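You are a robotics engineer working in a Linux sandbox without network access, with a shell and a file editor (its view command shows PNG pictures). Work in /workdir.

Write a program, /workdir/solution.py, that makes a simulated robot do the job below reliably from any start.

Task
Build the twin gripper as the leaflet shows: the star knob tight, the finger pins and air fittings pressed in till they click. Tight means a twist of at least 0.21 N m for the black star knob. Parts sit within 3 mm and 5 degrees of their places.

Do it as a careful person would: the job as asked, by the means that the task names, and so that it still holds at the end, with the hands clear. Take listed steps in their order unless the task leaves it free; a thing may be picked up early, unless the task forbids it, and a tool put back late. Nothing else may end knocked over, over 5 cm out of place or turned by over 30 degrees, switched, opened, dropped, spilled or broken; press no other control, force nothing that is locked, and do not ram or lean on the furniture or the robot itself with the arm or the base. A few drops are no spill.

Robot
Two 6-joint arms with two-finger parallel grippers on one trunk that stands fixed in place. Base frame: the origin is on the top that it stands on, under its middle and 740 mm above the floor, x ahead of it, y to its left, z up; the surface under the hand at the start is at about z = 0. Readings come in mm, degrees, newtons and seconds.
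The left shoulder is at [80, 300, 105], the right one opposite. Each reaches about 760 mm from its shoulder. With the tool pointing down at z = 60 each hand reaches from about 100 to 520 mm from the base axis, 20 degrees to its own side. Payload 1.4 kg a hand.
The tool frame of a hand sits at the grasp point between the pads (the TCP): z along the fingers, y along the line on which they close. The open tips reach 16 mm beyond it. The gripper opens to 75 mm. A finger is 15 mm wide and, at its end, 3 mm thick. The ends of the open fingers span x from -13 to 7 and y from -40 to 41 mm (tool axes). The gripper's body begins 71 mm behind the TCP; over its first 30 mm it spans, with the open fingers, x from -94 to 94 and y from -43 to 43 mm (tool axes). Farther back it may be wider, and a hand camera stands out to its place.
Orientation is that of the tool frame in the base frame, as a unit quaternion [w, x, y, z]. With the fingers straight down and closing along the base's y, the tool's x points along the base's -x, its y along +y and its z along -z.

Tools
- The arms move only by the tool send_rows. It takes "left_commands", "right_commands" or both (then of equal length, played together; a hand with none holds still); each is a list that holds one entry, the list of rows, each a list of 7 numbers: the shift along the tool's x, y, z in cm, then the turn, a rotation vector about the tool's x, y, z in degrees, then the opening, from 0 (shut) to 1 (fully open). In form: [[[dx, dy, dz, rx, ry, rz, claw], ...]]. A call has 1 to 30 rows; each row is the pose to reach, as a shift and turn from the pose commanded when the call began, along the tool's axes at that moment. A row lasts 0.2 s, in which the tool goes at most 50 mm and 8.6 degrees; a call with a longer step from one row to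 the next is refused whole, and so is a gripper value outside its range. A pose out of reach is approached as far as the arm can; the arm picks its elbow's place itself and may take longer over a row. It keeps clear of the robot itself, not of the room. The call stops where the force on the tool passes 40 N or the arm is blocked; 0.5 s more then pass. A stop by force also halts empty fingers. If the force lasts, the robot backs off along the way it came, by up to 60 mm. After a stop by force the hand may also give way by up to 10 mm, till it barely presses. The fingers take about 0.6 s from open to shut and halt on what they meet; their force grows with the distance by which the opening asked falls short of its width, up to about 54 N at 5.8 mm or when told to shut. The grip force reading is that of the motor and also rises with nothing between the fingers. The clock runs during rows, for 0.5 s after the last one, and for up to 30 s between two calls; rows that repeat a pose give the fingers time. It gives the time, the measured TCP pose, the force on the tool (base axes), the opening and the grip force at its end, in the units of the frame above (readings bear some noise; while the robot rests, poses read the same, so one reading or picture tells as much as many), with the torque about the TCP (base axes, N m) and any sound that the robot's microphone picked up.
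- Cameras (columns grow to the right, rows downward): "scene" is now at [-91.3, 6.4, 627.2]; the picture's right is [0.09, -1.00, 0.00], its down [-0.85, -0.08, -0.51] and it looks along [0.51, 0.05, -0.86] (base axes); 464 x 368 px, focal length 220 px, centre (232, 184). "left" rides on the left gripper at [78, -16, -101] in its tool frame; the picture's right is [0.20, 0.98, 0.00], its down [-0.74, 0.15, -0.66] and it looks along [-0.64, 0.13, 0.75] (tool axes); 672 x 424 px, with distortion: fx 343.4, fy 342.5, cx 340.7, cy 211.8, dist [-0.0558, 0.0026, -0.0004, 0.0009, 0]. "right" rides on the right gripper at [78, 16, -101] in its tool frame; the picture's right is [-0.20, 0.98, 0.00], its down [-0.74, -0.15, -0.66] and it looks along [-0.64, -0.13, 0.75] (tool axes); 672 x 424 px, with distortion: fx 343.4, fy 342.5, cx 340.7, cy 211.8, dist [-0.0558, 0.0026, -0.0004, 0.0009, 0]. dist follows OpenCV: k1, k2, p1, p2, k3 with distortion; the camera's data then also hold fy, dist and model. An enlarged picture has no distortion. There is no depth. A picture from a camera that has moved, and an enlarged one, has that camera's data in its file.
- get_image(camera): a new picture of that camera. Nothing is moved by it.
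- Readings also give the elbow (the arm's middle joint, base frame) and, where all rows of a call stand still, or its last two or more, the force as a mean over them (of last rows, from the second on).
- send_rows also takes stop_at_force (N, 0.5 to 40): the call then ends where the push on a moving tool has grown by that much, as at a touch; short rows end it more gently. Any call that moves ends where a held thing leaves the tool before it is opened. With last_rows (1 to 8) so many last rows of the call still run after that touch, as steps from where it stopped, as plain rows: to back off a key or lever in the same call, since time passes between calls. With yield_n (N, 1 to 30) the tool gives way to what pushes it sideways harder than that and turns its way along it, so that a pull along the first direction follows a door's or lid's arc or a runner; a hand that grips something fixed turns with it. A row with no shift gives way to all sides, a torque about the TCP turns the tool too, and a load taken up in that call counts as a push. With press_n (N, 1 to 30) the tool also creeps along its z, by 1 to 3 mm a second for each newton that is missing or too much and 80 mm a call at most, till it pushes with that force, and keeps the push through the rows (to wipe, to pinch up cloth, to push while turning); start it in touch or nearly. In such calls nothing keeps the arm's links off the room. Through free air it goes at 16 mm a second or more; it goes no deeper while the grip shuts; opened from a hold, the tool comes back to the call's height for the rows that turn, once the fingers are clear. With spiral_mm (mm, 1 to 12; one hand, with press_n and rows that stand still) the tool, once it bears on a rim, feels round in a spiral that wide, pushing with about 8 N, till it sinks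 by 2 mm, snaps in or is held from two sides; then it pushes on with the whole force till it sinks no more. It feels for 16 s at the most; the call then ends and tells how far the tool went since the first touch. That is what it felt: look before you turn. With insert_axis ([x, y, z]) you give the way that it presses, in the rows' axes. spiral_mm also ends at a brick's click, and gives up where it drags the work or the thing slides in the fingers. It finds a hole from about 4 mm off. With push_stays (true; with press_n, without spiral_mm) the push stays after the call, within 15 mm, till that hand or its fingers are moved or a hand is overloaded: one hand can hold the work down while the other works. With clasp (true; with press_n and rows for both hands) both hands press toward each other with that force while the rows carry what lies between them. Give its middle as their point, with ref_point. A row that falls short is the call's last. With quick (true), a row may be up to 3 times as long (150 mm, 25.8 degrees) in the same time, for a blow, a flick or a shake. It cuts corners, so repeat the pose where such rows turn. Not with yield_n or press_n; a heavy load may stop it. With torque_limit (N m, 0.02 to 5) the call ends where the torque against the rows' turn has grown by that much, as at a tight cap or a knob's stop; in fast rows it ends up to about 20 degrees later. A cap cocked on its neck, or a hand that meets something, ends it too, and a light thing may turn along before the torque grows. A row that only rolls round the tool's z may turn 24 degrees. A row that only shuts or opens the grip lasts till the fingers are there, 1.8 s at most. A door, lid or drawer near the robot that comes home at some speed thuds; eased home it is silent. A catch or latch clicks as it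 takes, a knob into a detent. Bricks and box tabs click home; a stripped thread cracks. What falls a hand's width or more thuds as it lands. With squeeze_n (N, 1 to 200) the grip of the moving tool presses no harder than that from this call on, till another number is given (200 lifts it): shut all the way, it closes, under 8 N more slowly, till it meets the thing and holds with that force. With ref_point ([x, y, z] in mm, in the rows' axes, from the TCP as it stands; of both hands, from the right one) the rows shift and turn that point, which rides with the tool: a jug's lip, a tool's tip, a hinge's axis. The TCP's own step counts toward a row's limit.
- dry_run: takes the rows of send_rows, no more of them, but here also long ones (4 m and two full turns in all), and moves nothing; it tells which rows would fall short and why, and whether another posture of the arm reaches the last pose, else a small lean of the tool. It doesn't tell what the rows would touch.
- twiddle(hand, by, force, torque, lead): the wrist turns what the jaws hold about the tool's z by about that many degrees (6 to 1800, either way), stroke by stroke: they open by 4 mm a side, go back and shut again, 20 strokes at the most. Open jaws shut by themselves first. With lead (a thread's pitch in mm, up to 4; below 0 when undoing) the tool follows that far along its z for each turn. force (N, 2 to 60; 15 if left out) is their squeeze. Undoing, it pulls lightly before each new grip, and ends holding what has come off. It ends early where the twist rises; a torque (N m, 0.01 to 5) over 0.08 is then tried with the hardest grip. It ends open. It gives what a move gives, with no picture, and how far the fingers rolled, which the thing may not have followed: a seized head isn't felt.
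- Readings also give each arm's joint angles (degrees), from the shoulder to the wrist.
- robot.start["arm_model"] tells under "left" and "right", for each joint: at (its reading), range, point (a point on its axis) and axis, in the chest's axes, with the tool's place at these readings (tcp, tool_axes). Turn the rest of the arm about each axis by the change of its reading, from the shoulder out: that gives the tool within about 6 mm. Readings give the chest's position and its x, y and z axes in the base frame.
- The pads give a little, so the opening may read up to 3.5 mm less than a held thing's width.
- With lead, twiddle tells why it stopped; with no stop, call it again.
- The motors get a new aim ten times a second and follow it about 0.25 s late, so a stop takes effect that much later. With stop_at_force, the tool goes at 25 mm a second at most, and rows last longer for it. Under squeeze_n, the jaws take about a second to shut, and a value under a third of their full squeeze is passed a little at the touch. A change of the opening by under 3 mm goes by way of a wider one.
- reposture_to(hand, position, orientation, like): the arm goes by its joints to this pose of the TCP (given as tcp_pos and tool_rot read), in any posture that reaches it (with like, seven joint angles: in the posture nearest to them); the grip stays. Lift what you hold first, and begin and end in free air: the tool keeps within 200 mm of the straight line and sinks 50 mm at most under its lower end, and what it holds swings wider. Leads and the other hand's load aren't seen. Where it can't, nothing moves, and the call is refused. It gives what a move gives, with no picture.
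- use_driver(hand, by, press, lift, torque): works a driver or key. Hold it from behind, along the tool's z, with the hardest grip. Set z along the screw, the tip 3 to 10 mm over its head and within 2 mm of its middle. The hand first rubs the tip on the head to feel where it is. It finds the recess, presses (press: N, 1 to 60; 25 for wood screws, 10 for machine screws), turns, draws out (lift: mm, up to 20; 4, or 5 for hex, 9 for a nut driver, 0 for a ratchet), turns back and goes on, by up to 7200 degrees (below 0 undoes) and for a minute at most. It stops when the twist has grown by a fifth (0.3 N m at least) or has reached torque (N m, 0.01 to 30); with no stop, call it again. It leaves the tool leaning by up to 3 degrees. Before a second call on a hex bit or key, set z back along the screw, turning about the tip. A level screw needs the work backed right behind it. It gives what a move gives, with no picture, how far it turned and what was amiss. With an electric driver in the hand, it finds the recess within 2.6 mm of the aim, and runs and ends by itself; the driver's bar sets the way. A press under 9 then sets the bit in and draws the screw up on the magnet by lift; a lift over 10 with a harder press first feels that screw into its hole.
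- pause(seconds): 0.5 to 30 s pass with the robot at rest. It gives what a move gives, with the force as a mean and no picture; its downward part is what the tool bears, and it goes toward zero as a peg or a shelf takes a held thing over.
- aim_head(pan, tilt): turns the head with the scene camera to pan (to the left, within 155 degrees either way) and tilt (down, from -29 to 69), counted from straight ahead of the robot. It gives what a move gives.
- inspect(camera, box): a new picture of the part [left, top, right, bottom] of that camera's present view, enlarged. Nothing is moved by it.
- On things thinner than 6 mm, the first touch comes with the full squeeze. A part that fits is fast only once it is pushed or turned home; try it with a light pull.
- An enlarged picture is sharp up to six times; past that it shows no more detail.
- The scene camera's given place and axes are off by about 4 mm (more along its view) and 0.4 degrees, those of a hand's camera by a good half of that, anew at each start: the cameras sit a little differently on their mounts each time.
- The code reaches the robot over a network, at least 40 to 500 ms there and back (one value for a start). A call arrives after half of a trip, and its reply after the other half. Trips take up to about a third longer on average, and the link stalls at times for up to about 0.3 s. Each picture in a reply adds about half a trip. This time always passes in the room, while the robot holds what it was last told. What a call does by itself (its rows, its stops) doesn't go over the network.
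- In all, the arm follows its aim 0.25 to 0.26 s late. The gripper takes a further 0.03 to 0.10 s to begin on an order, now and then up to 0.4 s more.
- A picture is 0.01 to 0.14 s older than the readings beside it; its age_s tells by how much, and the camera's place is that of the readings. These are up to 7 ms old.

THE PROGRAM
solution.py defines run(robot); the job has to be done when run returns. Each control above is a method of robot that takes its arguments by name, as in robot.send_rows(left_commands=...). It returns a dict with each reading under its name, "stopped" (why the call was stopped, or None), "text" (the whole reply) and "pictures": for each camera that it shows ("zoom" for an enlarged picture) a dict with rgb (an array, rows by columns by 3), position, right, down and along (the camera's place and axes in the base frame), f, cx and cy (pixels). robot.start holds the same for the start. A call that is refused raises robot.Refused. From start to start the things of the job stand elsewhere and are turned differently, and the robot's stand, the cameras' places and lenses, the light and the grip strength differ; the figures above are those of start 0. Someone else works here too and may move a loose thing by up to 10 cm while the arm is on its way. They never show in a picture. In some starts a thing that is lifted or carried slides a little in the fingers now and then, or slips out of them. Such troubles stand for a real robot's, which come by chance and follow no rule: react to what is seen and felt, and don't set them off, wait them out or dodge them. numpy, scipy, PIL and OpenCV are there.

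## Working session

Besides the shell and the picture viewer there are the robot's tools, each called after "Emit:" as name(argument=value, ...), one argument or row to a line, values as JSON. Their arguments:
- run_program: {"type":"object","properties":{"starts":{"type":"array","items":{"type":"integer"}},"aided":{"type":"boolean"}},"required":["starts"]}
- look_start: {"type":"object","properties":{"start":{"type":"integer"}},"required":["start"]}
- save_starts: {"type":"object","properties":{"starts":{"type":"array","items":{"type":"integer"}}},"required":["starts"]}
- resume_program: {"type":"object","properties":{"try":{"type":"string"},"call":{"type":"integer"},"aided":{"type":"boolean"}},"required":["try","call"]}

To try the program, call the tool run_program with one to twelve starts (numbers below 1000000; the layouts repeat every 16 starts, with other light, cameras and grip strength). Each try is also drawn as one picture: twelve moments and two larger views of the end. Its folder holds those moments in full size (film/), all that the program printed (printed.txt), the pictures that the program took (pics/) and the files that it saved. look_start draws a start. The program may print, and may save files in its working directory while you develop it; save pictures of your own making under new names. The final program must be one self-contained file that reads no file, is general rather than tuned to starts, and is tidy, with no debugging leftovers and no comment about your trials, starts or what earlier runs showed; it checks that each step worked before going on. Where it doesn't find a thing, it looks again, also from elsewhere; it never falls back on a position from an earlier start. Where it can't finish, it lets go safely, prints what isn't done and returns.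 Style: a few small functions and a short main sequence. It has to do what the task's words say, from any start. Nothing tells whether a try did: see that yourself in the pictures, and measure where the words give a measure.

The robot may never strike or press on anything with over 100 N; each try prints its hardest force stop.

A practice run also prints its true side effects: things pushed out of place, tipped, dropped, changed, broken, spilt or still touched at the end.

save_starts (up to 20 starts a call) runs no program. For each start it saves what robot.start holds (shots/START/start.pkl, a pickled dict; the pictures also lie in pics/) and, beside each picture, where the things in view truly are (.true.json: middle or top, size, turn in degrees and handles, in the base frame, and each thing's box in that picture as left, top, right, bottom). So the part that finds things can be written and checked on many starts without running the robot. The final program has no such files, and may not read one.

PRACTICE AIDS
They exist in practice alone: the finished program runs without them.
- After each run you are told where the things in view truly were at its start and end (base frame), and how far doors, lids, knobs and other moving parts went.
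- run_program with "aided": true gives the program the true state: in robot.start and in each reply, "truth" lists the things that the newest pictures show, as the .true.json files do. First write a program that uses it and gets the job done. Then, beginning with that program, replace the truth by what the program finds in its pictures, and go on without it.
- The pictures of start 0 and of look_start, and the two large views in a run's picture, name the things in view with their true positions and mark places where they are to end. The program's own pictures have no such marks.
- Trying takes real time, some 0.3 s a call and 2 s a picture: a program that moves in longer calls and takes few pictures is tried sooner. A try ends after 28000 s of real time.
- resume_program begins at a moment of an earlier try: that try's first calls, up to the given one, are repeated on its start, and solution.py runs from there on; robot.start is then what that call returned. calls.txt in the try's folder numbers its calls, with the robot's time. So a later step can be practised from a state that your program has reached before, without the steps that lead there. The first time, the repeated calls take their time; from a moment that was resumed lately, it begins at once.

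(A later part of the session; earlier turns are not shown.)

View /tmp/a.png

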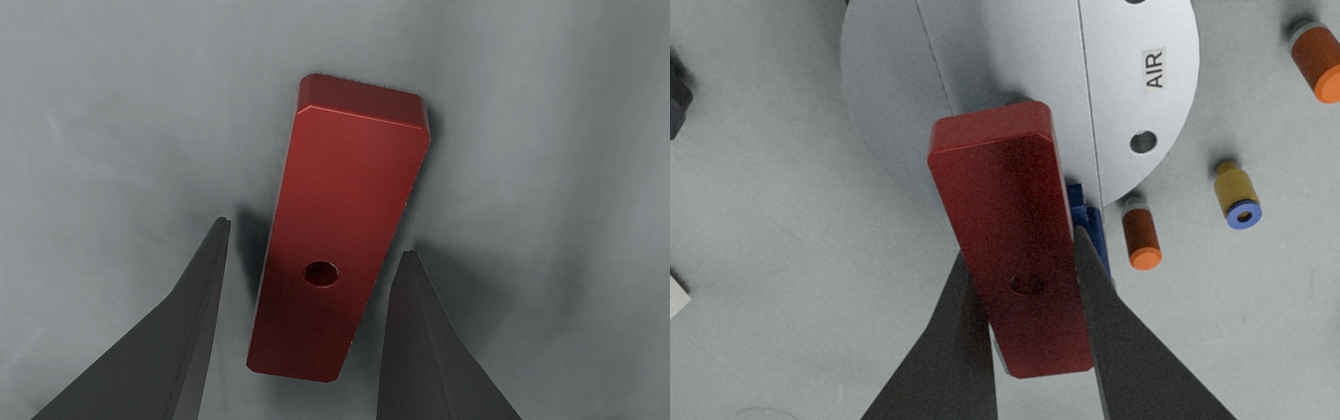

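```bash
cd /workdir && cat build.sh && wc -l src/*.py && cat src/a_geo.py
```

```text
#!/bin/bash
cd /workdir
if [ "$1" = final ]; then cat src/*.py | grep -v '  # dev$' > solution.py; else cat src/*.py dev/debug.py $1 > solution.py; fi
python3 -c "import ast;ast.parse(open('/workdir/solution.py').read())" && wc -l solution.py
  229 src/a_geo.py
  238 src/b_vis.py
  165 src/c_arm.py
  203 src/d_plan.py
  337 src/e_job.py
 1172 total
"""Builds the twin gripper on its fixture.

Things are found by fitting their shapes to the pictures. Lengths are in mm, angles in degrees
(joints in radians), and a pose is a 4 x 4 matrix in the base frame.
"""
import itertools
from dataclasses import dataclass
from functools import cached_property, lru_cache

import cv2
import numpy as np
from numpy.linalg import inv, norm
from scipy.optimize import least_squares
from scipy.spatial import ConvexHull, cKDTree
from scipy.spatial.transform import Rotation


class Trouble(Exception):
    """A step did not work out."""


# ---------------------------------------------------------------- poses

def pose(rotvec=(0, 0, 0), place=(0, 0, 0)):
    T = np.eye(4)
    T[:3, :3] = Rotation.from_rotvec(np.array(rotvec, float), degrees=True).as_matrix()
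    T[:3, 3] = place
    return T


def shift(x=0, y=0, z=0):
    return pose(place=(x, y, z))


def turn(x=0, y=0, z=0):
    return pose((x, y, z))


def rotvec(T):
    return Rotation.from_matrix(T[..., :3, :3]).as_rotvec(degrees=True)


def move(T, points):
    return points @ T[:3, :3].T + T[:3, 3]


def twist(T):
    return np.concatenate([rotvec(T), T[..., :3, 3]], -1)


def unit(v):
    return v / (norm(v, axis=-1, keepdims=True) + 1e-12)


def between(A, B, share):
    D = inv(A) @ B
    return A @ pose(share * rotvec(D), share * D[:3, 3])


def tilt(T):
    return np.degrees(np.arccos(np.clip(T[2, 2], -1, 1)))


# ---------------------------------------------------------------- shapes

class Solid:
    """A convex piece: its corners, face planes, and edges with the normals of their two faces.

    A piece with rounded edges is given by its core, which the true surface wraps at the distance bevel.
    """

    def __init__(self, points, colour=None, bevel=0):
        self.points, self.colour, self.bevel = np.array(points, float), colour, bevel
        hull = ConvexHull(self.points)
        faces, self.triangles = hull.equations, self.points[hull.simplices]
        self.planes = faces[np.unique(faces.round(4), axis=0, return_index=True)[1]]
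        self.edges = np.array([
            [*np.delete(self.triangles[i], k, 0), faces[i, :3], faces[j, :3]]
            for i, near in enumerate(hull.neighbors) for k, j in enumerate(near)
            if i < j and faces[i, :3] @ faces[j, :3] < 0.9999])


def circle(r, z, at=(0, 0), n=32):
    a = np.arange(n) * 2 * np.pi / n
    r *= 1 + 3.3 / n ** 2
    return np.c_[at[0] + r * np.cos(a), at[1] + r * np.sin(a), np.full(n, z)]


def rod(r, z, colour=None, at=(0, 0), n=32, chamfer=0, bevel=0):
    r, low, high = r - bevel, z[0] + bevel, z[1] - bevel
    rings = [(r, low), (r, high - chamfer), (r - chamfer, high)]
    return Solid(np.vstack([circle(*ring, at, n) for ring in rings[:2 + (chamfer > 0)]]), colour, bevel)


def box(x, y, z, colour=None, cut=0, bevel=0):
    x, y, z = (np.sort((-s, s) if np.isscalar(s) else s) + (bevel, -bevel) for s in (x, y, z))
    return Solid([(a - np.sign(a) * u, b - np.sign(b) * v, c) for a in x for b in y for c in z
                  for u, v in {(0, cut), (cut, 0)}], colour, bevel)


def mark(points, normal=(0, 0, 1)):
    """A closed line drawn on a face, such as the rim of a hole."""
    return np.array([[points[i - 1], points[i], normal, normal] for i in range(len(points))], float)


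class Shape:
    """Convex solids, listed from the bottom up, and marks on them."""

    def __init__(self, solids, marks=()):
        self.solids, self.marks = list(solids), list(marks)
        self.edges = np.vstack([s.edges for s in self.solids] + self.marks)
        self.bevels = np.zeros(len(self.edges))
        self.bevels[:sum(len(s.edges) for s in self.solids)] = [s.bevel for s in self.solids for _ in s.edges]
        bend = (self.edges[:, 2] * self.edges[:, 3]).sum(1)
        self.sharp = (bend < 0.85) | (bend > 0.99999)
        self.corners = np.vstack([s.points for s in self.solids])
        self.middle = (self.corners.min(0) + self.corners.max(0)) / 2
        self.colours = sorted({s.colour for s in self.solids} - {None})

    @cached_property
    def skin(self):
        """Points all over the surface, some 3 mm apart, or 9 mm on large solids."""
        clouds = []
        for solid in self.solids:
            step, points = 9 if np.ptp(solid.points, axis=0).max() > 170 else 3, []
            for a, b, c in solid.triangles:
                u, v = np.meshgrid(*(np.linspace(0, 1, int(1.2 * norm(p - a) / step) + 2) for p in (b, c)))
                inside = u + v <= 1.001
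                points.append(a + np.outer(u[inside], b - a) + np.outer(v[inside], c - a))
            points = np.vstack(points)
            clouds.append(points[np.unique(np.round(points / step), axis=0, return_index=True)[1]])
        return np.vstack(clouds)

    def hides(self, eye, points):
        """Tells for each point whether the shape is in the way of the eye."""
        hidden = np.zeros(len(points), bool)
        for solid in self.solids:
            normal, offset = solid.planes[:, :3].T, solid.planes[:, 3]
            if (eye @ normal + offset).max() > 0:
                slope = (eye - points) @ normal
                t = -(points @ normal + offset + 0.05) / np.where(abs(slope) < 1e-9, 1e-9, slope)
                hidden |= np.where(slope < 0, t, 0).max(1).clip(0) < np.where(slope >= 0, t, 1).min(1)
        return hidden

    def outline(self, eye, step):
        """Evenly spread points on the edges that the eye sees, and the edges' directions there."""
        p, q, a, b = self.edges.transpose(1, 0, 2)
        front_a, front_b = ((a * (eye - p)).sum(1) > 0), ((b * (eye - p)).sum(1) > 0)
        seen, across = (front_a != front_b) | (front_a & self.sharp), np.cross(q - p, p - eye)
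        out = unit(np.where((front_a != front_b)[:, None], across * (across * (a + b)).sum(1)[:, None], a + b))
        p, along = (p + self.bevels[:, None] * out)[seen], (q - p)[seen]
        ends = np.cumsum(norm(np.cross(along, unit(p - eye)), axis=1))
        at = np.arange(step / 2, ends[-1], step)
        i = np.searchsorted(ends, at)
        points = p[i] + ((ends[i] - at) / np.diff(ends, prepend=0)[i])[:, None] * along[i]
        free = ~self.hides(eye, points)
        return points[free], unit(along[i])[free]


def join(things):
    """One shape made of several (shape, pose) pairs."""
    solids = [Solid(move(T, s.points), s.colour, s.bevel) for shape, T in things for s in shape.solids]
    return Shape(solids, [m @ T[:3, :3].T + np.outer((1, 1, 0, 0), T[:3, 3]) for shape, T in things for m in shape.marks])


BOTH = (-1, 1)
FIXTURE = Shape(
    [box(50, 50, (0, 7.9), bevel=1.4), rod(55, (18, 32.2), n=64, bevel=1.1), box(21, 72.9, (31, 42), bevel=1.6),
     rod(6, (40, 50.1), bevel=0.4), rod(2.9, (48, 74.2), n=16, chamfer=1)]
    + [rod(2.97, (40, 50.9), at=(11 * a, 55 * b), n=16, chamfer=0.7) for a in BOTH for b in BOTH],
    [mark(circle(4.25, 32.2, (-37.1, 25 * s))) for s in BOTH]
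    + [mark([(-44.5, -7.05, 32.2), (-44.5, 7.05, 32.2), (-37.1, 7.05, 32.2), (-37.1, -7.05, 32.2)])])
UNIT = Shape(
    [box((10, 26), 15, (0, 12.1), 'blue', bevel=0.85), box(15, 20, (0, 40), 'blue', cut=1.5, bevel=0.9)]
    + [box(8.8, (2.65 * s, 19.3 * s), (38, 49.85), bevel=0.25) for s in BOTH],
    [mark(circle(3.93, 49.85, (0, 11 * s))) for s in BOTH]
    + [mark([(-15, y * s, z) for y, z in ((6.8, 3.3), (9.3, 3.3), (9.3, 36.7), (6.8, 36.7))], (-1, 0, 0))
       for s in BOTH])
BAR = Shape([box(39.25, 12, (0.7, 11.27), 'red', cut=2)], [mark(circle(3.75, 11.27))])
KNOB = Shape(
    [rod(7.7, (0, 8.8), 'black'), rod(13.8, (8.8, 18.85), 'black')]
    + [rod(4.7, (8.8, 18.75), 'black', at, 16) for at in circle(10.4, 0, n=7)] + [rod(6.18, (19.9, 20), 'gold')],
    [mark(circle(3.27, 20))])
PIN = Shape([rod(3.5, (0, 10), bevel=0.5), rod(6.55, (8.8, 12.1), bevel=0.3),
             rod(6.5, (11, 37.05), 'orange', chamfer=1.2, bevel=0.55)])
FITTING = Shape([rod(4.1, (0, 10), 'brass', bevel=0.5), rod(7, (9.1, 25.6), 'brass'), rod(6.47, (27.1, 29.9), 'blue')],
                [mark(circle(2.94, 29.9))])
HOLDERS = [Shape([box(17.5, half, (0, 16), cut=3)], [mark(circle(4, 16, (0, y))) for y in holes])
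           for half, holes in ((80, (-60, -20, 20, 60)), (45, (-22.5, 22.5)))]
LEAFLET = Shape([Solid([(x + d, 210 * s, z) for x, z in ((0, 0), (152, 263)) for d in (0, 2) for s in BOTH])])
POLE = Shape([rod(52, (0, 15), at=(6, 0)), Solid(np.vstack([circle(30, 0, (6, 0)), circle(27, 350, (-65, 0))]))])
PALM = [box((-94, 20), 50, (-100, -69)), box((-94, 96), 43, (-240, -71))]


@lru_cache(None)
def fingers(width, whole=True):
    """The fingers in the tool frame at an opening: only their ends, or whole and with the gripper's body."""
    sections = [(14.5, -5.96, 5.73, 0, 2.93), (-13.09, -29.29, 6.37, 0.67, 7.4),    # z, far x, near x, inner y, outer y
                (-41.5, -53.08, 7.13, 2.15, 18.46), (-71, -82, 14, 2.15, 22)][:3 + whole]
    solids = []
    for s in BOTH:
        rings = [[(x, s * (width / 2 + y), z) for x, y in ((far, inner), (near, inner), (near, outer),
                                                           (max(far, -9.25), outer))]
                 for z, far, near, inner, outer in sections]
        solids += [Solid(a + b) for a, b in zip(rings, rings[1:])]
    return Shape(solids + PALM * whole)


@dataclass(eq=False)
class Kind:
    name: str
    shape: Shape
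    period: float       # the turn about its axis after which it looks the same; 0 if it is round
    grips: tuple        # (turn about its axis, height of the pads' ends, width between the pads)
    seats: tuple        # its places on the fixture
    depth: float        # how far it sinks from the first possible touch to its seat
    lying: tuple = ()   # its poses on the table when it has fallen over


ROUND = range(0, 360, 15)
UNITS = Kind('gripper unit', UNIT, 360, ((90, 23, 30), (270, 23, 30), (0, 34, 40), (180, 34, 40)),
             tuple(shift(0, 55 * s, 42) @ turn(z=-90 * s) for s in BOTH), 9)
BARS = Kind('clamp bar', BAR, 180, ((0, 6.5, 23.9), (180, 6.5, 23.9)), (shift(z=54) @ turn(z=90),), 28)
KNOBS = Kind('star knob', KNOB, 360 / 7, tuple((a, 10, 30.5) for a in ROUND), (shift(z=65),), 9)
PINS = Kind('finger pin', PIN, 0, tuple((a, 20, 12.9) for a in ROUND),
            tuple(shift(11 * a, 55 * b, 83) for a in BOTH for b in BOTH), 9, (shift(z=6.45) @ turn(y=90),))
FITTINGS = Kind('air fitting', FITTING, 0, tuple((a, 17, 14) for a in ROUND),
                tuple(shift(-37.1, 25 * s, 23) for s in BOTH), 9, (shift(z=7) @ turn(y=90),))
KINDS = UNITS, BARS, KNOBS, PINS, FITTINGS
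```

```bash
cd /workdir && cat src/b_vis.py && cat src/c_arm.py
```

```text
# ---------------------------------------------------------------- pictures

COLOURS = dict(red=(-15, 8, 0.3, 2), orange=(8, 27, 0.3, 2), blue=(205, 250, 0.28, 2),    # hue and strength ranges
               brass=(27, 52, 0.22, 0.74), gold=(22, 78, 0.17, 0.74))


class View:
    """An undistorted picture with its camera's pose; blockers are (shape, pose) pairs that may hide things."""

    def __init__(self, picture, camera=None, blockers=()):
        self.rgb, self.f = picture['rgb'], picture['f']
        self.centre = np.array([picture['cx'], picture['cy']]) - 0.5
        self.size = np.array(self.rgb.shape[1::-1])
        self.camera = camera_pose(picture) if camera is None else camera
        self.eye, self.blockers = self.camera[:3, 3], list(blockers)
        self.smooth = cv2.GaussianBlur(self.rgb.astype(np.float32), (0, 0), 0.7)

    def pixel(self, points):
        p = (points - self.eye) @ self.camera[:3, :3]
        return p[..., :2] / p[..., 2:].clip(1) * self.f + self.centre

    def ray(self, pixel):
        return self.camera[:3, :3] @ np.r_[(pixel - self.centre) / self.f, 1]

    def ground(self, pixel, height):
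        ray = self.ray(pixel)
        return self.eye + ray * (height - self.eye[2]) / min(ray[2], -0.01)

    def sees(self, points, blockers=()):
        u = self.pixel(points)
        free = (u > 5).all(1) & (u < self.size - 7).all(1)
        for shape, T in [*self.blockers, *blockers]:
            free[free] = ~shape.hides(move(inv(T), self.eye), move(inv(T), points[free]))
        return free

    def outline(self, shape, T, blockers=(), spacing=4):
        """Points on the shape's visible edges, their pixels, and the edges' normals in the picture."""
        eye = move(inv(T), self.eye)
        points, along = shape.outline(eye, spacing * norm(eye) / self.f)
        points, ahead = move(T, points), move(T, points + 0.1 * along)
        free = self.sees(points, blockers)
        u = self.pixel(points[free])
        return points[free], u, unit(self.pixel(ahead[free]) - u) @ [[0, 1], [-1, 0]]

    @cached_property
    def edge_maps(self):
        """How much each place looks like an edge, for twelve directions, at half size."""
        grey = cv2.GaussianBlur(np.sqrt(self.smooth + 10), (0, 0), 1.2)
        gx, gy = (cv2.Sobel(grey, cv2.CV_32F, *d, scale=1 / 8) for d in ((1, 0), (0, 1)))
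        xx, xy, yy = ((a * b).mean(2) for a, b in ((gx, gx), (gx, gy), (gy, gy)))
        maps = []
        for a in np.arange(12) * np.pi / 6:
            m = cv2.blur((xx - yy) * np.cos(a) + 2 * xy * np.sin(a) - (xx + yy) / 2, (3, 3))
            m = np.sqrt(m.clip(0)).astype(np.float32)
            m = cv2.resize(m / (m + 0.05), None, fx=0.5, fy=0.5, interpolation=cv2.INTER_AREA)
            m = cv2.GaussianBlur(m, (0, 0), 0.8)
            maps.append(m - cv2.blur(m, (15, 15)))
        return np.array(maps)

    @cached_property
    def colours(self):
        """How much each pixel has of each of the parts' colours, with the table taken for grey."""
        balanced = self.smooth / np.median(self.smooth[self.smooth.max(2) > 0.7 * self.smooth.mean()], 0)
        hue, strength, light = cv2.split(cv2.cvtColor(balanced.astype(np.float32), cv2.COLOR_RGB2HSV))
        masks = {name: np.clip(0.5 + np.minimum(strength - pale, vivid - strength) / 0.1, 0, 1)
                 * ((hue - low) % 360 < high - low) for name, (low, high, pale, vivid) in COLOURS.items()}
        masks['black'] = np.clip((0.8 - light) / 0.3, 0, 1) * np.clip((0.6 - strength) / 0.2, 0, 1)
        return masks


def camera_pose(picture):
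    axes = np.array([picture['right'], picture['down'], picture['along']]).T
    return pose(Rotation.from_matrix(axes).as_rotvec(degrees=True), picture['position'])


def slide(view, shape, T, reach, blockers=()):
    """Slides the shape's outline over the picture; gives the best score and the pixel shift for it."""
    _, u, normal = view.outline(shape, T, blockers, 5)
    r = int(reach / 2)
    bins = np.round(np.arctan2(normal[:, 1], normal[:, 0]) * 12 / np.pi).astype(int) % 12
    height, width = view.edge_maps.shape[1:]
    score = np.zeros((2 * r + 1, 2 * r + 1), np.float32)
    for (x, y), k in zip(np.round((u - 0.5) / 2).astype(int), bins):
        x0, x1, y0, y1 = max(x - r, 0), min(x + r + 1, width), max(y - r, 0), min(y + r + 1, height)
        score[y0 - y + r:y1 - y + r, x0 - x + r:x1 - x + r] += view.edge_maps[k, y0:y1, x0:x1]
    y, x = np.unravel_index(score.argmax(), score.shape)
    return score.max() / (len(u) + 30), 2.0 * np.array([x - r, y - r])


def nearest_edges(view, u, normal, spread):
    """Offsets along the normals to the picture's nearest strong edges, and a weight for each."""
    steps = np.arange(-int(2.5 * spread + 2), int(2.5 * spread + 2) + 1)
    rays = u[:, None] + steps[None, :, None] * normal[:, None]
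    side = (normal @ [[0, 1], [-1, 0]])[:, None]
    profile = sum(cv2.remap(view.smooth, (rays + a * side).astype(np.float32), None, cv2.INTER_LINEAR,
                            borderMode=cv2.BORDER_REPLICATE) for a in range(-2, 3)) / 5
    slope = np.sqrt(((profile[:, 2:] - profile[:, :-2]) ** 2).mean(2)) / 2
    a, b, c, steps = slope[:, :-2], slope[:, 1:-1], slope[:, 2:], steps[2:-2]
    score = np.where((b >= a) & (b > c), b / (b + 3) * np.exp(-0.5 * (steps / spread) ** 2), 0)
    best = np.arange(len(u)), score.argmax(1)
    a, b, c = a[best], b[best], c[best]
    offset = steps[best[1]] + np.clip(0.5 * (a - c) / (a - 2 * b + c - 1e-6), -0.5, 0.5)
    return offset, np.where(score[best] > 0, (b / (b + 3)) ** 2, 0)


def fit(views, shape, T, doubt, frame=None, start=None, blockers=(), rough=1.5):
    """Fits the shape's edges to the pictures; gives its pose and the share of its edges that were found.

    doubt tells how far the pose T may be off: three turns and three shifts, in the given frame.
    The search begins at start, which may be off by rough mm.
    """
    frame = shift(*move(T, shape.middle)) if frame is None else frame
    held, prior = inv(frame) @ T, np.diag(0.5 / np.square(doubt))
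    T = T if start is None else start
    x = twist(inv(frame) @ T @ inv(held))
    for share in (1, 0.7, 0.5, 0.3, 0.2, 0.1, 0, 0):
        matches = []
        for view in views:
            points, u, normal = view.outline(shape, T, blockers)
            spread = 1 + share * np.clip(rough * view.f / norm(frame[:3, 3] - view.eye), 2.5, 12)
            if len(u) > 12:
                offset, weight = nearest_edges(view, u, normal, spread)
                matches.append((view, move(inv(T), points), u + normal * offset[:, None], normal, weight, spread))
        if not matches:
            return T, 0
        for _ in range(3):
            H, b, found = prior, -prior @ x, []
            for view, points, goal, normal, weight, spread in matches:
                p = move(inv(view.camera) @ T, points)
                miss = ((goal - view.pixel(move(T, points))) * normal).sum(1)
                g = np.c_[normal, -(normal * p[:, :2]).sum(1) / p[:, 2]] * view.f / p[:, 2:]
                g = g @ view.camera[:3, :3].T @ (frame @ pose(x[:3]))[:3, :3]
                J = np.c_[np.radians(np.cross(move(held, points), g)), g]
                w = weight / (1 + (miss / (0.7 * spread)) ** 2) ** 2
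                H, b = H + J.T @ (J * w[:, None]), b + J.T @ (w * miss)
                found += list((abs(miss) < 1.2) & (weight > 0.1))
            x += np.linalg.solve(H, b)
            T = frame @ pose(x[:3], x[3:]) @ held
    return T, np.mean(found)


def track(views, shape, T, doubt, reach, frame=None, turns=((0, 0, 0),), blockers=(), rough=1.5):
    """Like fit, for a shape that may be off by reach mm and by one of the turns."""
    view, frame = views[0], shift(*move(T, shape.middle)) if frame is None else frame
    guesses = []
    for angles in turns:
        U = frame @ pose(angles) @ inv(frame) @ T
        middle = move(U, shape.middle)
        score, step = slide(view, shape, U, reach * view.f / norm(middle - view.eye), blockers)
        ray = unit(view.ray(view.pixel(middle) + step))
        guesses.append((score, shift(*view.eye + ray * norm(middle - view.eye) - middle) @ U))
    starts = [T] + [U for _, U in sorted(guesses, key=lambda g: -g[0])[:2]]
    return max((fit(views, shape, T, doubt, frame, U, blockers, rough) for U in starts), key=lambda f: f[1])


def scan(view, shape, guesses, reach):
    """The best (score, pose) by its edges for a shape that stands within reach pixels of a guess."""
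    results = []
    for T in guesses:
        score, step = slide(view, shape, T, reach)
        middle = move(T, shape.middle)
        results.append((score, shift(*view.ground(view.pixel(middle) + step, middle[2]) - middle) @ T))
    fits = [fit([view], shape, T, (0.5, 0.5, 10, 10, 10, 6))[0] for _, T in sorted(results, key=lambda r: -r[0])[:4]]
    return max(((slide(view, shape, T, 0)[0], T) for T in fits), key=lambda f: f[0])


def likeness(view, shape, T, reach=0):
    """Matches the shape's colours with the picture; gives the best score and the pose shifted to it."""
    middle = move(T, shape.middle)
    scale = 1.2 * norm(middle - view.eye) / view.f
    u = view.pixel(move(T, shape.corners))
    corner, size = u.min(0) - 5 / scale, (np.ptp(u, axis=0) * scale + 11).clip(1, 250).astype(int)

    def paint(canvas, solid, at, value):
        hull = cv2.convexHull(((view.pixel(move(at, solid.points)) - corner) * scale).astype(np.float32))
        cv2.fillConvexPoly(canvas, (hull * 16).clip(-3e5, 3e5).astype(np.int32), value, shift=4)

    known = cv2.warpAffine(np.ones(view.rgb.shape[:2], np.uint8), np.c_[np.eye(2) * scale, -corner * scale], size)
    for other, at in view.blockers:
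        for solid in other.solids:
            p = move(inv(view.camera) @ at, solid.points)
            if p[:, 2].min() > 5 and norm(p.mean(0)) < norm(middle - view.eye):
                paint(known, solid, at, 0)
    labels = np.zeros_like(known)
    for i, solid in enumerate(shape.solids):
        paint(labels, solid, T, i + 1)
    known[np.isin(labels, [i + 1 for i, s in enumerate(shape.solids) if not s.colour])] = 0
    around, scores = cv2.dilate(labels, np.ones((9, 9))) > 0, []
    crop = np.c_[np.eye(2) * scale, reach - corner * scale]
    for colour in shape.colours:
        whole = np.isin(labels, [i + 1 for i, s in enumerate(shape.solids) if s.colour == colour])
        inside, outside = known * (cv2.erode(whole.astype(np.uint8), np.ones((2, 2))) > 0), known * (around & ~whole)
        template = inside / max(inside.sum(), 0.3 * whole.sum(), 1) - outside / max(outside.sum(), 1)
        seen = cv2.warpAffine(view.colours[colour], crop, tuple(int(s) + 2 * reach for s in size))
        scores.append(cv2.matchTemplate(seen, template.astype(np.float32), cv2.TM_CCORR))
    score = (np.mean(scores, 0) + np.min(scores, 0)) / 2
    y, x = np.unravel_index(score.argmax(), score.shape)
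    step = (np.array([x, y]) - reach) / scale
    return score.max(), shift(*view.ground(view.pixel(middle) + step, middle[2]) - middle) @ T


def resting_poses(kind):
    """The ways in which such a part may rest on the table, with its middle over the origin."""
    angles = np.linspace(0, kind.period, int(kind.period / 12) or 1, endpoint=False)
    poses = [turn(z=a) for a in angles] + [turn(z=a) @ T for T in kind.lying for a in range(0, 360, 20)]
    return [shift(*-move(T, kind.shape.middle)[:2]) @ T for T in poses]


def recognise(view, kind, pixel):
    """The best (score, pose) for a part of this kind that shows at the pixel."""
    shape, guesses = kind.shape, []
    for T in resting_poses(kind):
        spot = view.ground(pixel, move(T, shape.middle)[2])
        guesses.append(likeness(view, shape, shift(*spot[:2]) @ T, 26))
    results, tried = [(0, guesses[0][1])], []
    for score, T in sorted(guesses, key=lambda g: -g[0]):
        if score > 0.35 and len(tried) < 4 and all(norm(rotvec(inv(U) @ T)) > 0.06 * (kind.period or 999) for U in tried):
            tried.append(T)
            T, found = track([view], shape, T, (0.7, 0.7, 10, 5, 5, 2), 7)
            results.append((0.6 * likeness(view, shape, T, 1)[0] + 0.4 * found - 0.06 * (tilt(T) > 45), T))
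    return max(results, key=lambda r: r[0])


def detect(view, kind, wanted):
    """All (score, pose) of loose parts of this kind in the picture whose places are wanted."""
    shape, results = kind.shape, []
    for colour in shape.colours:
        mask = cv2.morphologyEx((view.colours[colour] > 0.6).astype(np.uint8), cv2.MORPH_OPEN, np.ones((2, 2)))
        _, _, stats, centres = cv2.connectedComponentsWithStats(mask)
        for area, pixel in zip(stats[1:, cv2.CC_STAT_AREA], centres[1:]):
            spot = view.ground(pixel, shape.middle[2])
            size = area * (norm(spot - view.eye) / view.f) ** 2 / np.ptp(shape.corners, axis=0).prod() ** (2 / 3)
            fresh = all(score < 0.7 or norm(spot - move(T, shape.middle)) > 15 for score, T in results)
            if 0.05 < size < 4 and fresh and wanted(spot):
                results.append(recognise(view, kind, pixel))
    return [r for r in results if r[0] > 0.4]


# ---------------------------------------------------------------- arms

JOINTS = [0, 1, 3, 4, 5, 6]
OPEN = 75


def enlarge(robot, camera, box):
    return robot.inspect(camera=camera, box=[float(b) for b in box])['pictures']['zoom']


class Arm:
    """An arm and its camera. Its poses and joint angles are true ones: readings are corrected for its errors."""

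    def __init__(self, robot, side):
        self.robot, self.side, self.reading = robot, side, robot.start
        self.sign = 1 if side == 'left' else -1
        model, chest = robot.start['arm_model'][side], np.array(robot.start['chest axes']).T
        self.zero, self.limits = (np.radians(np.array(model[key])[JOINTS]) for key in ('at', 'range'))
        self.points = np.array(model['point'])[JOINTS] @ chest.T + robot.start['chest position']
        self.axes = unit(np.array(model['axis'])[JOINTS] @ chest.T)
        self.tool = pose(Rotation.from_matrix(chest @ np.array(model['tool_axes']).T).as_rotvec(degrees=True),
                         chest @ model['tcp'] + robot.start['chest position'])
        self.base = np.r_[self.points[0, :2], 0]
        self.offsets, self.stand, self.lens = np.zeros(6), np.eye(4), np.eye(4)
        self.picture = robot.start['pictures'][side]
        self.mount = inv(self.read_pose()) @ camera_pose(self.picture)
        self.opening, self.load, self.grip = OPEN, None, None

    def chain(self, q):
        """Tool poses for joint angles, and the twists of the joints at the tool."""
        T, points, axes = np.broadcast_to(np.eye(4), q.shape[:-1] + (4, 4)), [], []
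        for point, axis, angle in zip(self.points, self.axes, (q - self.zero).T):
            points.append(T[..., :3, :3] @ point + T[..., :3, 3])
            axes.append(T[..., :3, :3] @ axis)
            K = np.zeros((4, 4))
            K[:3] = np.c_[np.cross(np.eye(3), axis), np.cross(point, axis)]
            T = T @ (np.eye(4) + np.multiply.outer(np.sin(angle), K) + np.multiply.outer(1 - np.cos(angle), K @ K))
        T, points, axes = T @ self.tool, np.stack(points, -2), np.stack(axes, -2)
        return T, np.concatenate([np.degrees(axes), np.cross(axes, T[..., None, :3, 3] - points)], -1)

    def forward(self, q):
        return self.stand @ self.chain(q)[0]

    def inverse(self, goals):
        """Joint angles for tool poses, and the degrees left to the nearest joint limit (negative: out of reach)."""
        goals = inv(self.stand) @ np.reshape(goals, (-1, 4, 4))
        q, weight = np.tile(np.radians([0, 20, 90, 70, 90, 0]), (len(goals), 1)), np.array([3, 3, 3, 1, 1, 1])
        q[:, 0] = np.arctan2(*(goals[:, :3, 3] - 150 * goals[:, :3, 2] - self.base).T[1::-1]) * self.axes[0, 2]
        for _ in range(25):
            T, J = self.chain(q)
            miss = weight * np.c_[rotvec(goals @ inv(T)), goals[:, :3, 3] - T[:, :3, 3]]
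            J = J * weight
            step = np.linalg.solve(J @ J.transpose(0, 2, 1) + 30 * np.eye(6), J @ miss[..., None])[..., 0]
            q = q + step / np.maximum(1, abs(step).max(1) / 0.5)[:, None]
            if abs(miss).max() < 0.02:
                break
        q = (q + np.pi) % (2 * np.pi) - np.pi
        margin = np.degrees(np.minimum(q - self.limits[:, 0], self.limits[:, 1] - q) - abs(self.offsets)).min(1)
        return q, np.where(abs(miss).max(1) < 0.5, np.minimum(margin, np.degrees(q[:, 2]) - 20), -1)

    def read(self, name):
        return self.reading[f'{self.side}_{name}']

    def read_pose(self):
        w, *xyz = self.read('tool_rot')
        return pose(Rotation.from_quat([*xyz, w]).as_rotvec(degrees=True), self.read('tcp_pos'))

    def joints(self):
        return np.radians(np.array(self.read('joint angles'))[JOINTS]) + self.offsets

    def correction(self, q):
        """Takes a tool pose as it is read, near the joint angles q, to the true one."""
        return self.forward(q) @ inv(self.chain(q - self.offsets)[0])

    def pose(self):
        return self.correction(self.joints()) @ self.read_pose()

    def hand(self):
        """The hand and what it holds, as (shape, pose in the tool frame) pairs."""
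        hand = [(fingers(round(self.read('grip_width'))), np.eye(4))]
        return hand + ([(self.load.kind.shape, self.grip)] if self.load else [])

    def stance(self, outward, radius, height, lean):
        """A tool pose at an angle outward from straight ahead of the shoulder."""
        return shift(*self.base) @ turn(z=self.sign * outward) @ shift(radius, 0, height) @ turn(y=180 - lean)

    def rows(self, path):
        steps = twist(inv(self.read_pose()) @ self.chain(np.array(path) - self.offsets)[0])
        return [[*map(float, s[3:] / 10), *map(float, s[:3]), self.opening / OPEN] for s in steps]

    def send(self, rows, **options):
        self.reading = self.robot.send_rows(**{f'{self.side}_commands': [rows]}, **options)
        if not options and (self.reading['stopped'] or 'out of reach' in self.reading['text']):
            raise Trouble(f"the {self.side} arm was held up ({self.reading['stopped'] or 'out of reach'})")

    def allows(self, T):
        """Asks the robot whether the hand may come down to a pose close to its own body."""
        q, _ = self.inverse([self.stance(0, 260, 190, 20), shift(z=50) @ T, T])
        if np.degrees(q[2, 2]) < 115 and norm(T[:2, 3]) > 170:
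            return True
        text = self.robot.dry_run(**{f'{self.side}_commands': [self.rows(q)]})['text']
        note('dry', T[:3, 3], np.degrees(q[2]), text[:400])  # dev
        return 'row 3' not in text

    def still(self, count=1):
        return [[0, 0, 0, 0, 0, 0, self.opening / OPEN]] * count

    def set_opening(self, opening):
        if opening != self.opening:
            self.opening = float(min(opening, OPEN))
            self.send(self.still(2))

    def follow(self, corners, speed=30):
        """Goes through the joint angles at speed mm a row, and slowly at both ends."""
        corners = np.array([self.joints(), *corners])
        dense = np.vstack([np.linspace(a, b, 30) for a, b in zip(corners, corners[1:])])
        T = self.forward(dense)
        steps = twist(inv(T[:-1]) @ T[1:])
        way = np.cumsum(np.r_[0, np.maximum(norm(steps[:, :3], axis=1) / 6, norm(steps[:, 3:], axis=1) / speed)])
        times = np.linspace(0, way[-1] + 2, int(way[-1]) + 4)[1:]
        done = way[-1] * np.interp(times, [0, 1, 2, way[-1] + 2], [0, 0.2, 1, way[-1] + 1]) / (way[-1] + 1)
        path = np.array([np.interp(done, way, q) for q in dense.T]).T
        for part in np.array_split(path, -(-len(path) // 24)):
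            self.send(self.rows(part))

    def nudge(self, goal, speed=8):
        """Goes straight to a pose nearby."""
        now = self.pose()
        step = twist(inv(now) @ goal)
        count = int(max(norm(step[:3]) / 3, norm(step[3:]) / speed)) + 1
        steps = np.outer(np.arange(1, count + 1) / count, step)
        q, margin = self.inverse([now @ pose(s[:3], s[3:]) for s in steps])
        if margin.min() < 0:
            raise Trouble(f'the {self.side} arm cannot get there')
        for part in np.array_split(q, -(-count // 24)):
            self.send(self.rows(part))

    def settle(self, goal, within, point=np.zeros(3), tries=10):
        """Corrects the joints' sag and friction till a point of the tool is within so many mm of its goal."""
        for _ in range(tries):
            now = self.pose()
            miss = move(goal, point) - move(now, point)
            note('settle', miss, rotvec(goal @ inv(now)))  # dev
            if norm(miss * (1, 1, 0.6)) < within and norm(rotvec(inv(now) @ goal)) < 1.5 * within:
                return
            self.nudge(between(now, goal, 1 if norm(miss) > 4 else 0.8))

    def look(self, points=None, blockers=()):
        """A picture from the hand camera, enlarged round the points if some are given."""
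        lens, tool = self.picture, self.pose()
        size = np.array(lens['rgb'].shape[1::-1])
        low, high = 0 * size, size
        if points is not None:
            p = move(inv(tool @ self.mount @ self.lens), points)
            u = p[:, :2] / p[:, 2:].clip(1) * lens['f'] + (lens['cx'], lens['cy'])
            half = size / 2 * np.clip(((np.ptp(u, axis=0) + 50) / size).max(), 0.25, 1)
            middle = np.clip((u.min(0) + u.max(0)) / 2, half, size - half)
            low, high = middle - half, middle + half
        picture = enlarge(self.robot, self.side, [*low, *high])
        camera = self.correction(self.joints()) @ camera_pose(picture) @ self.lens
        view = View(picture, camera, blockers)
        view.tool = camera @ inv(self.mount @ self.lens)
        return view
```

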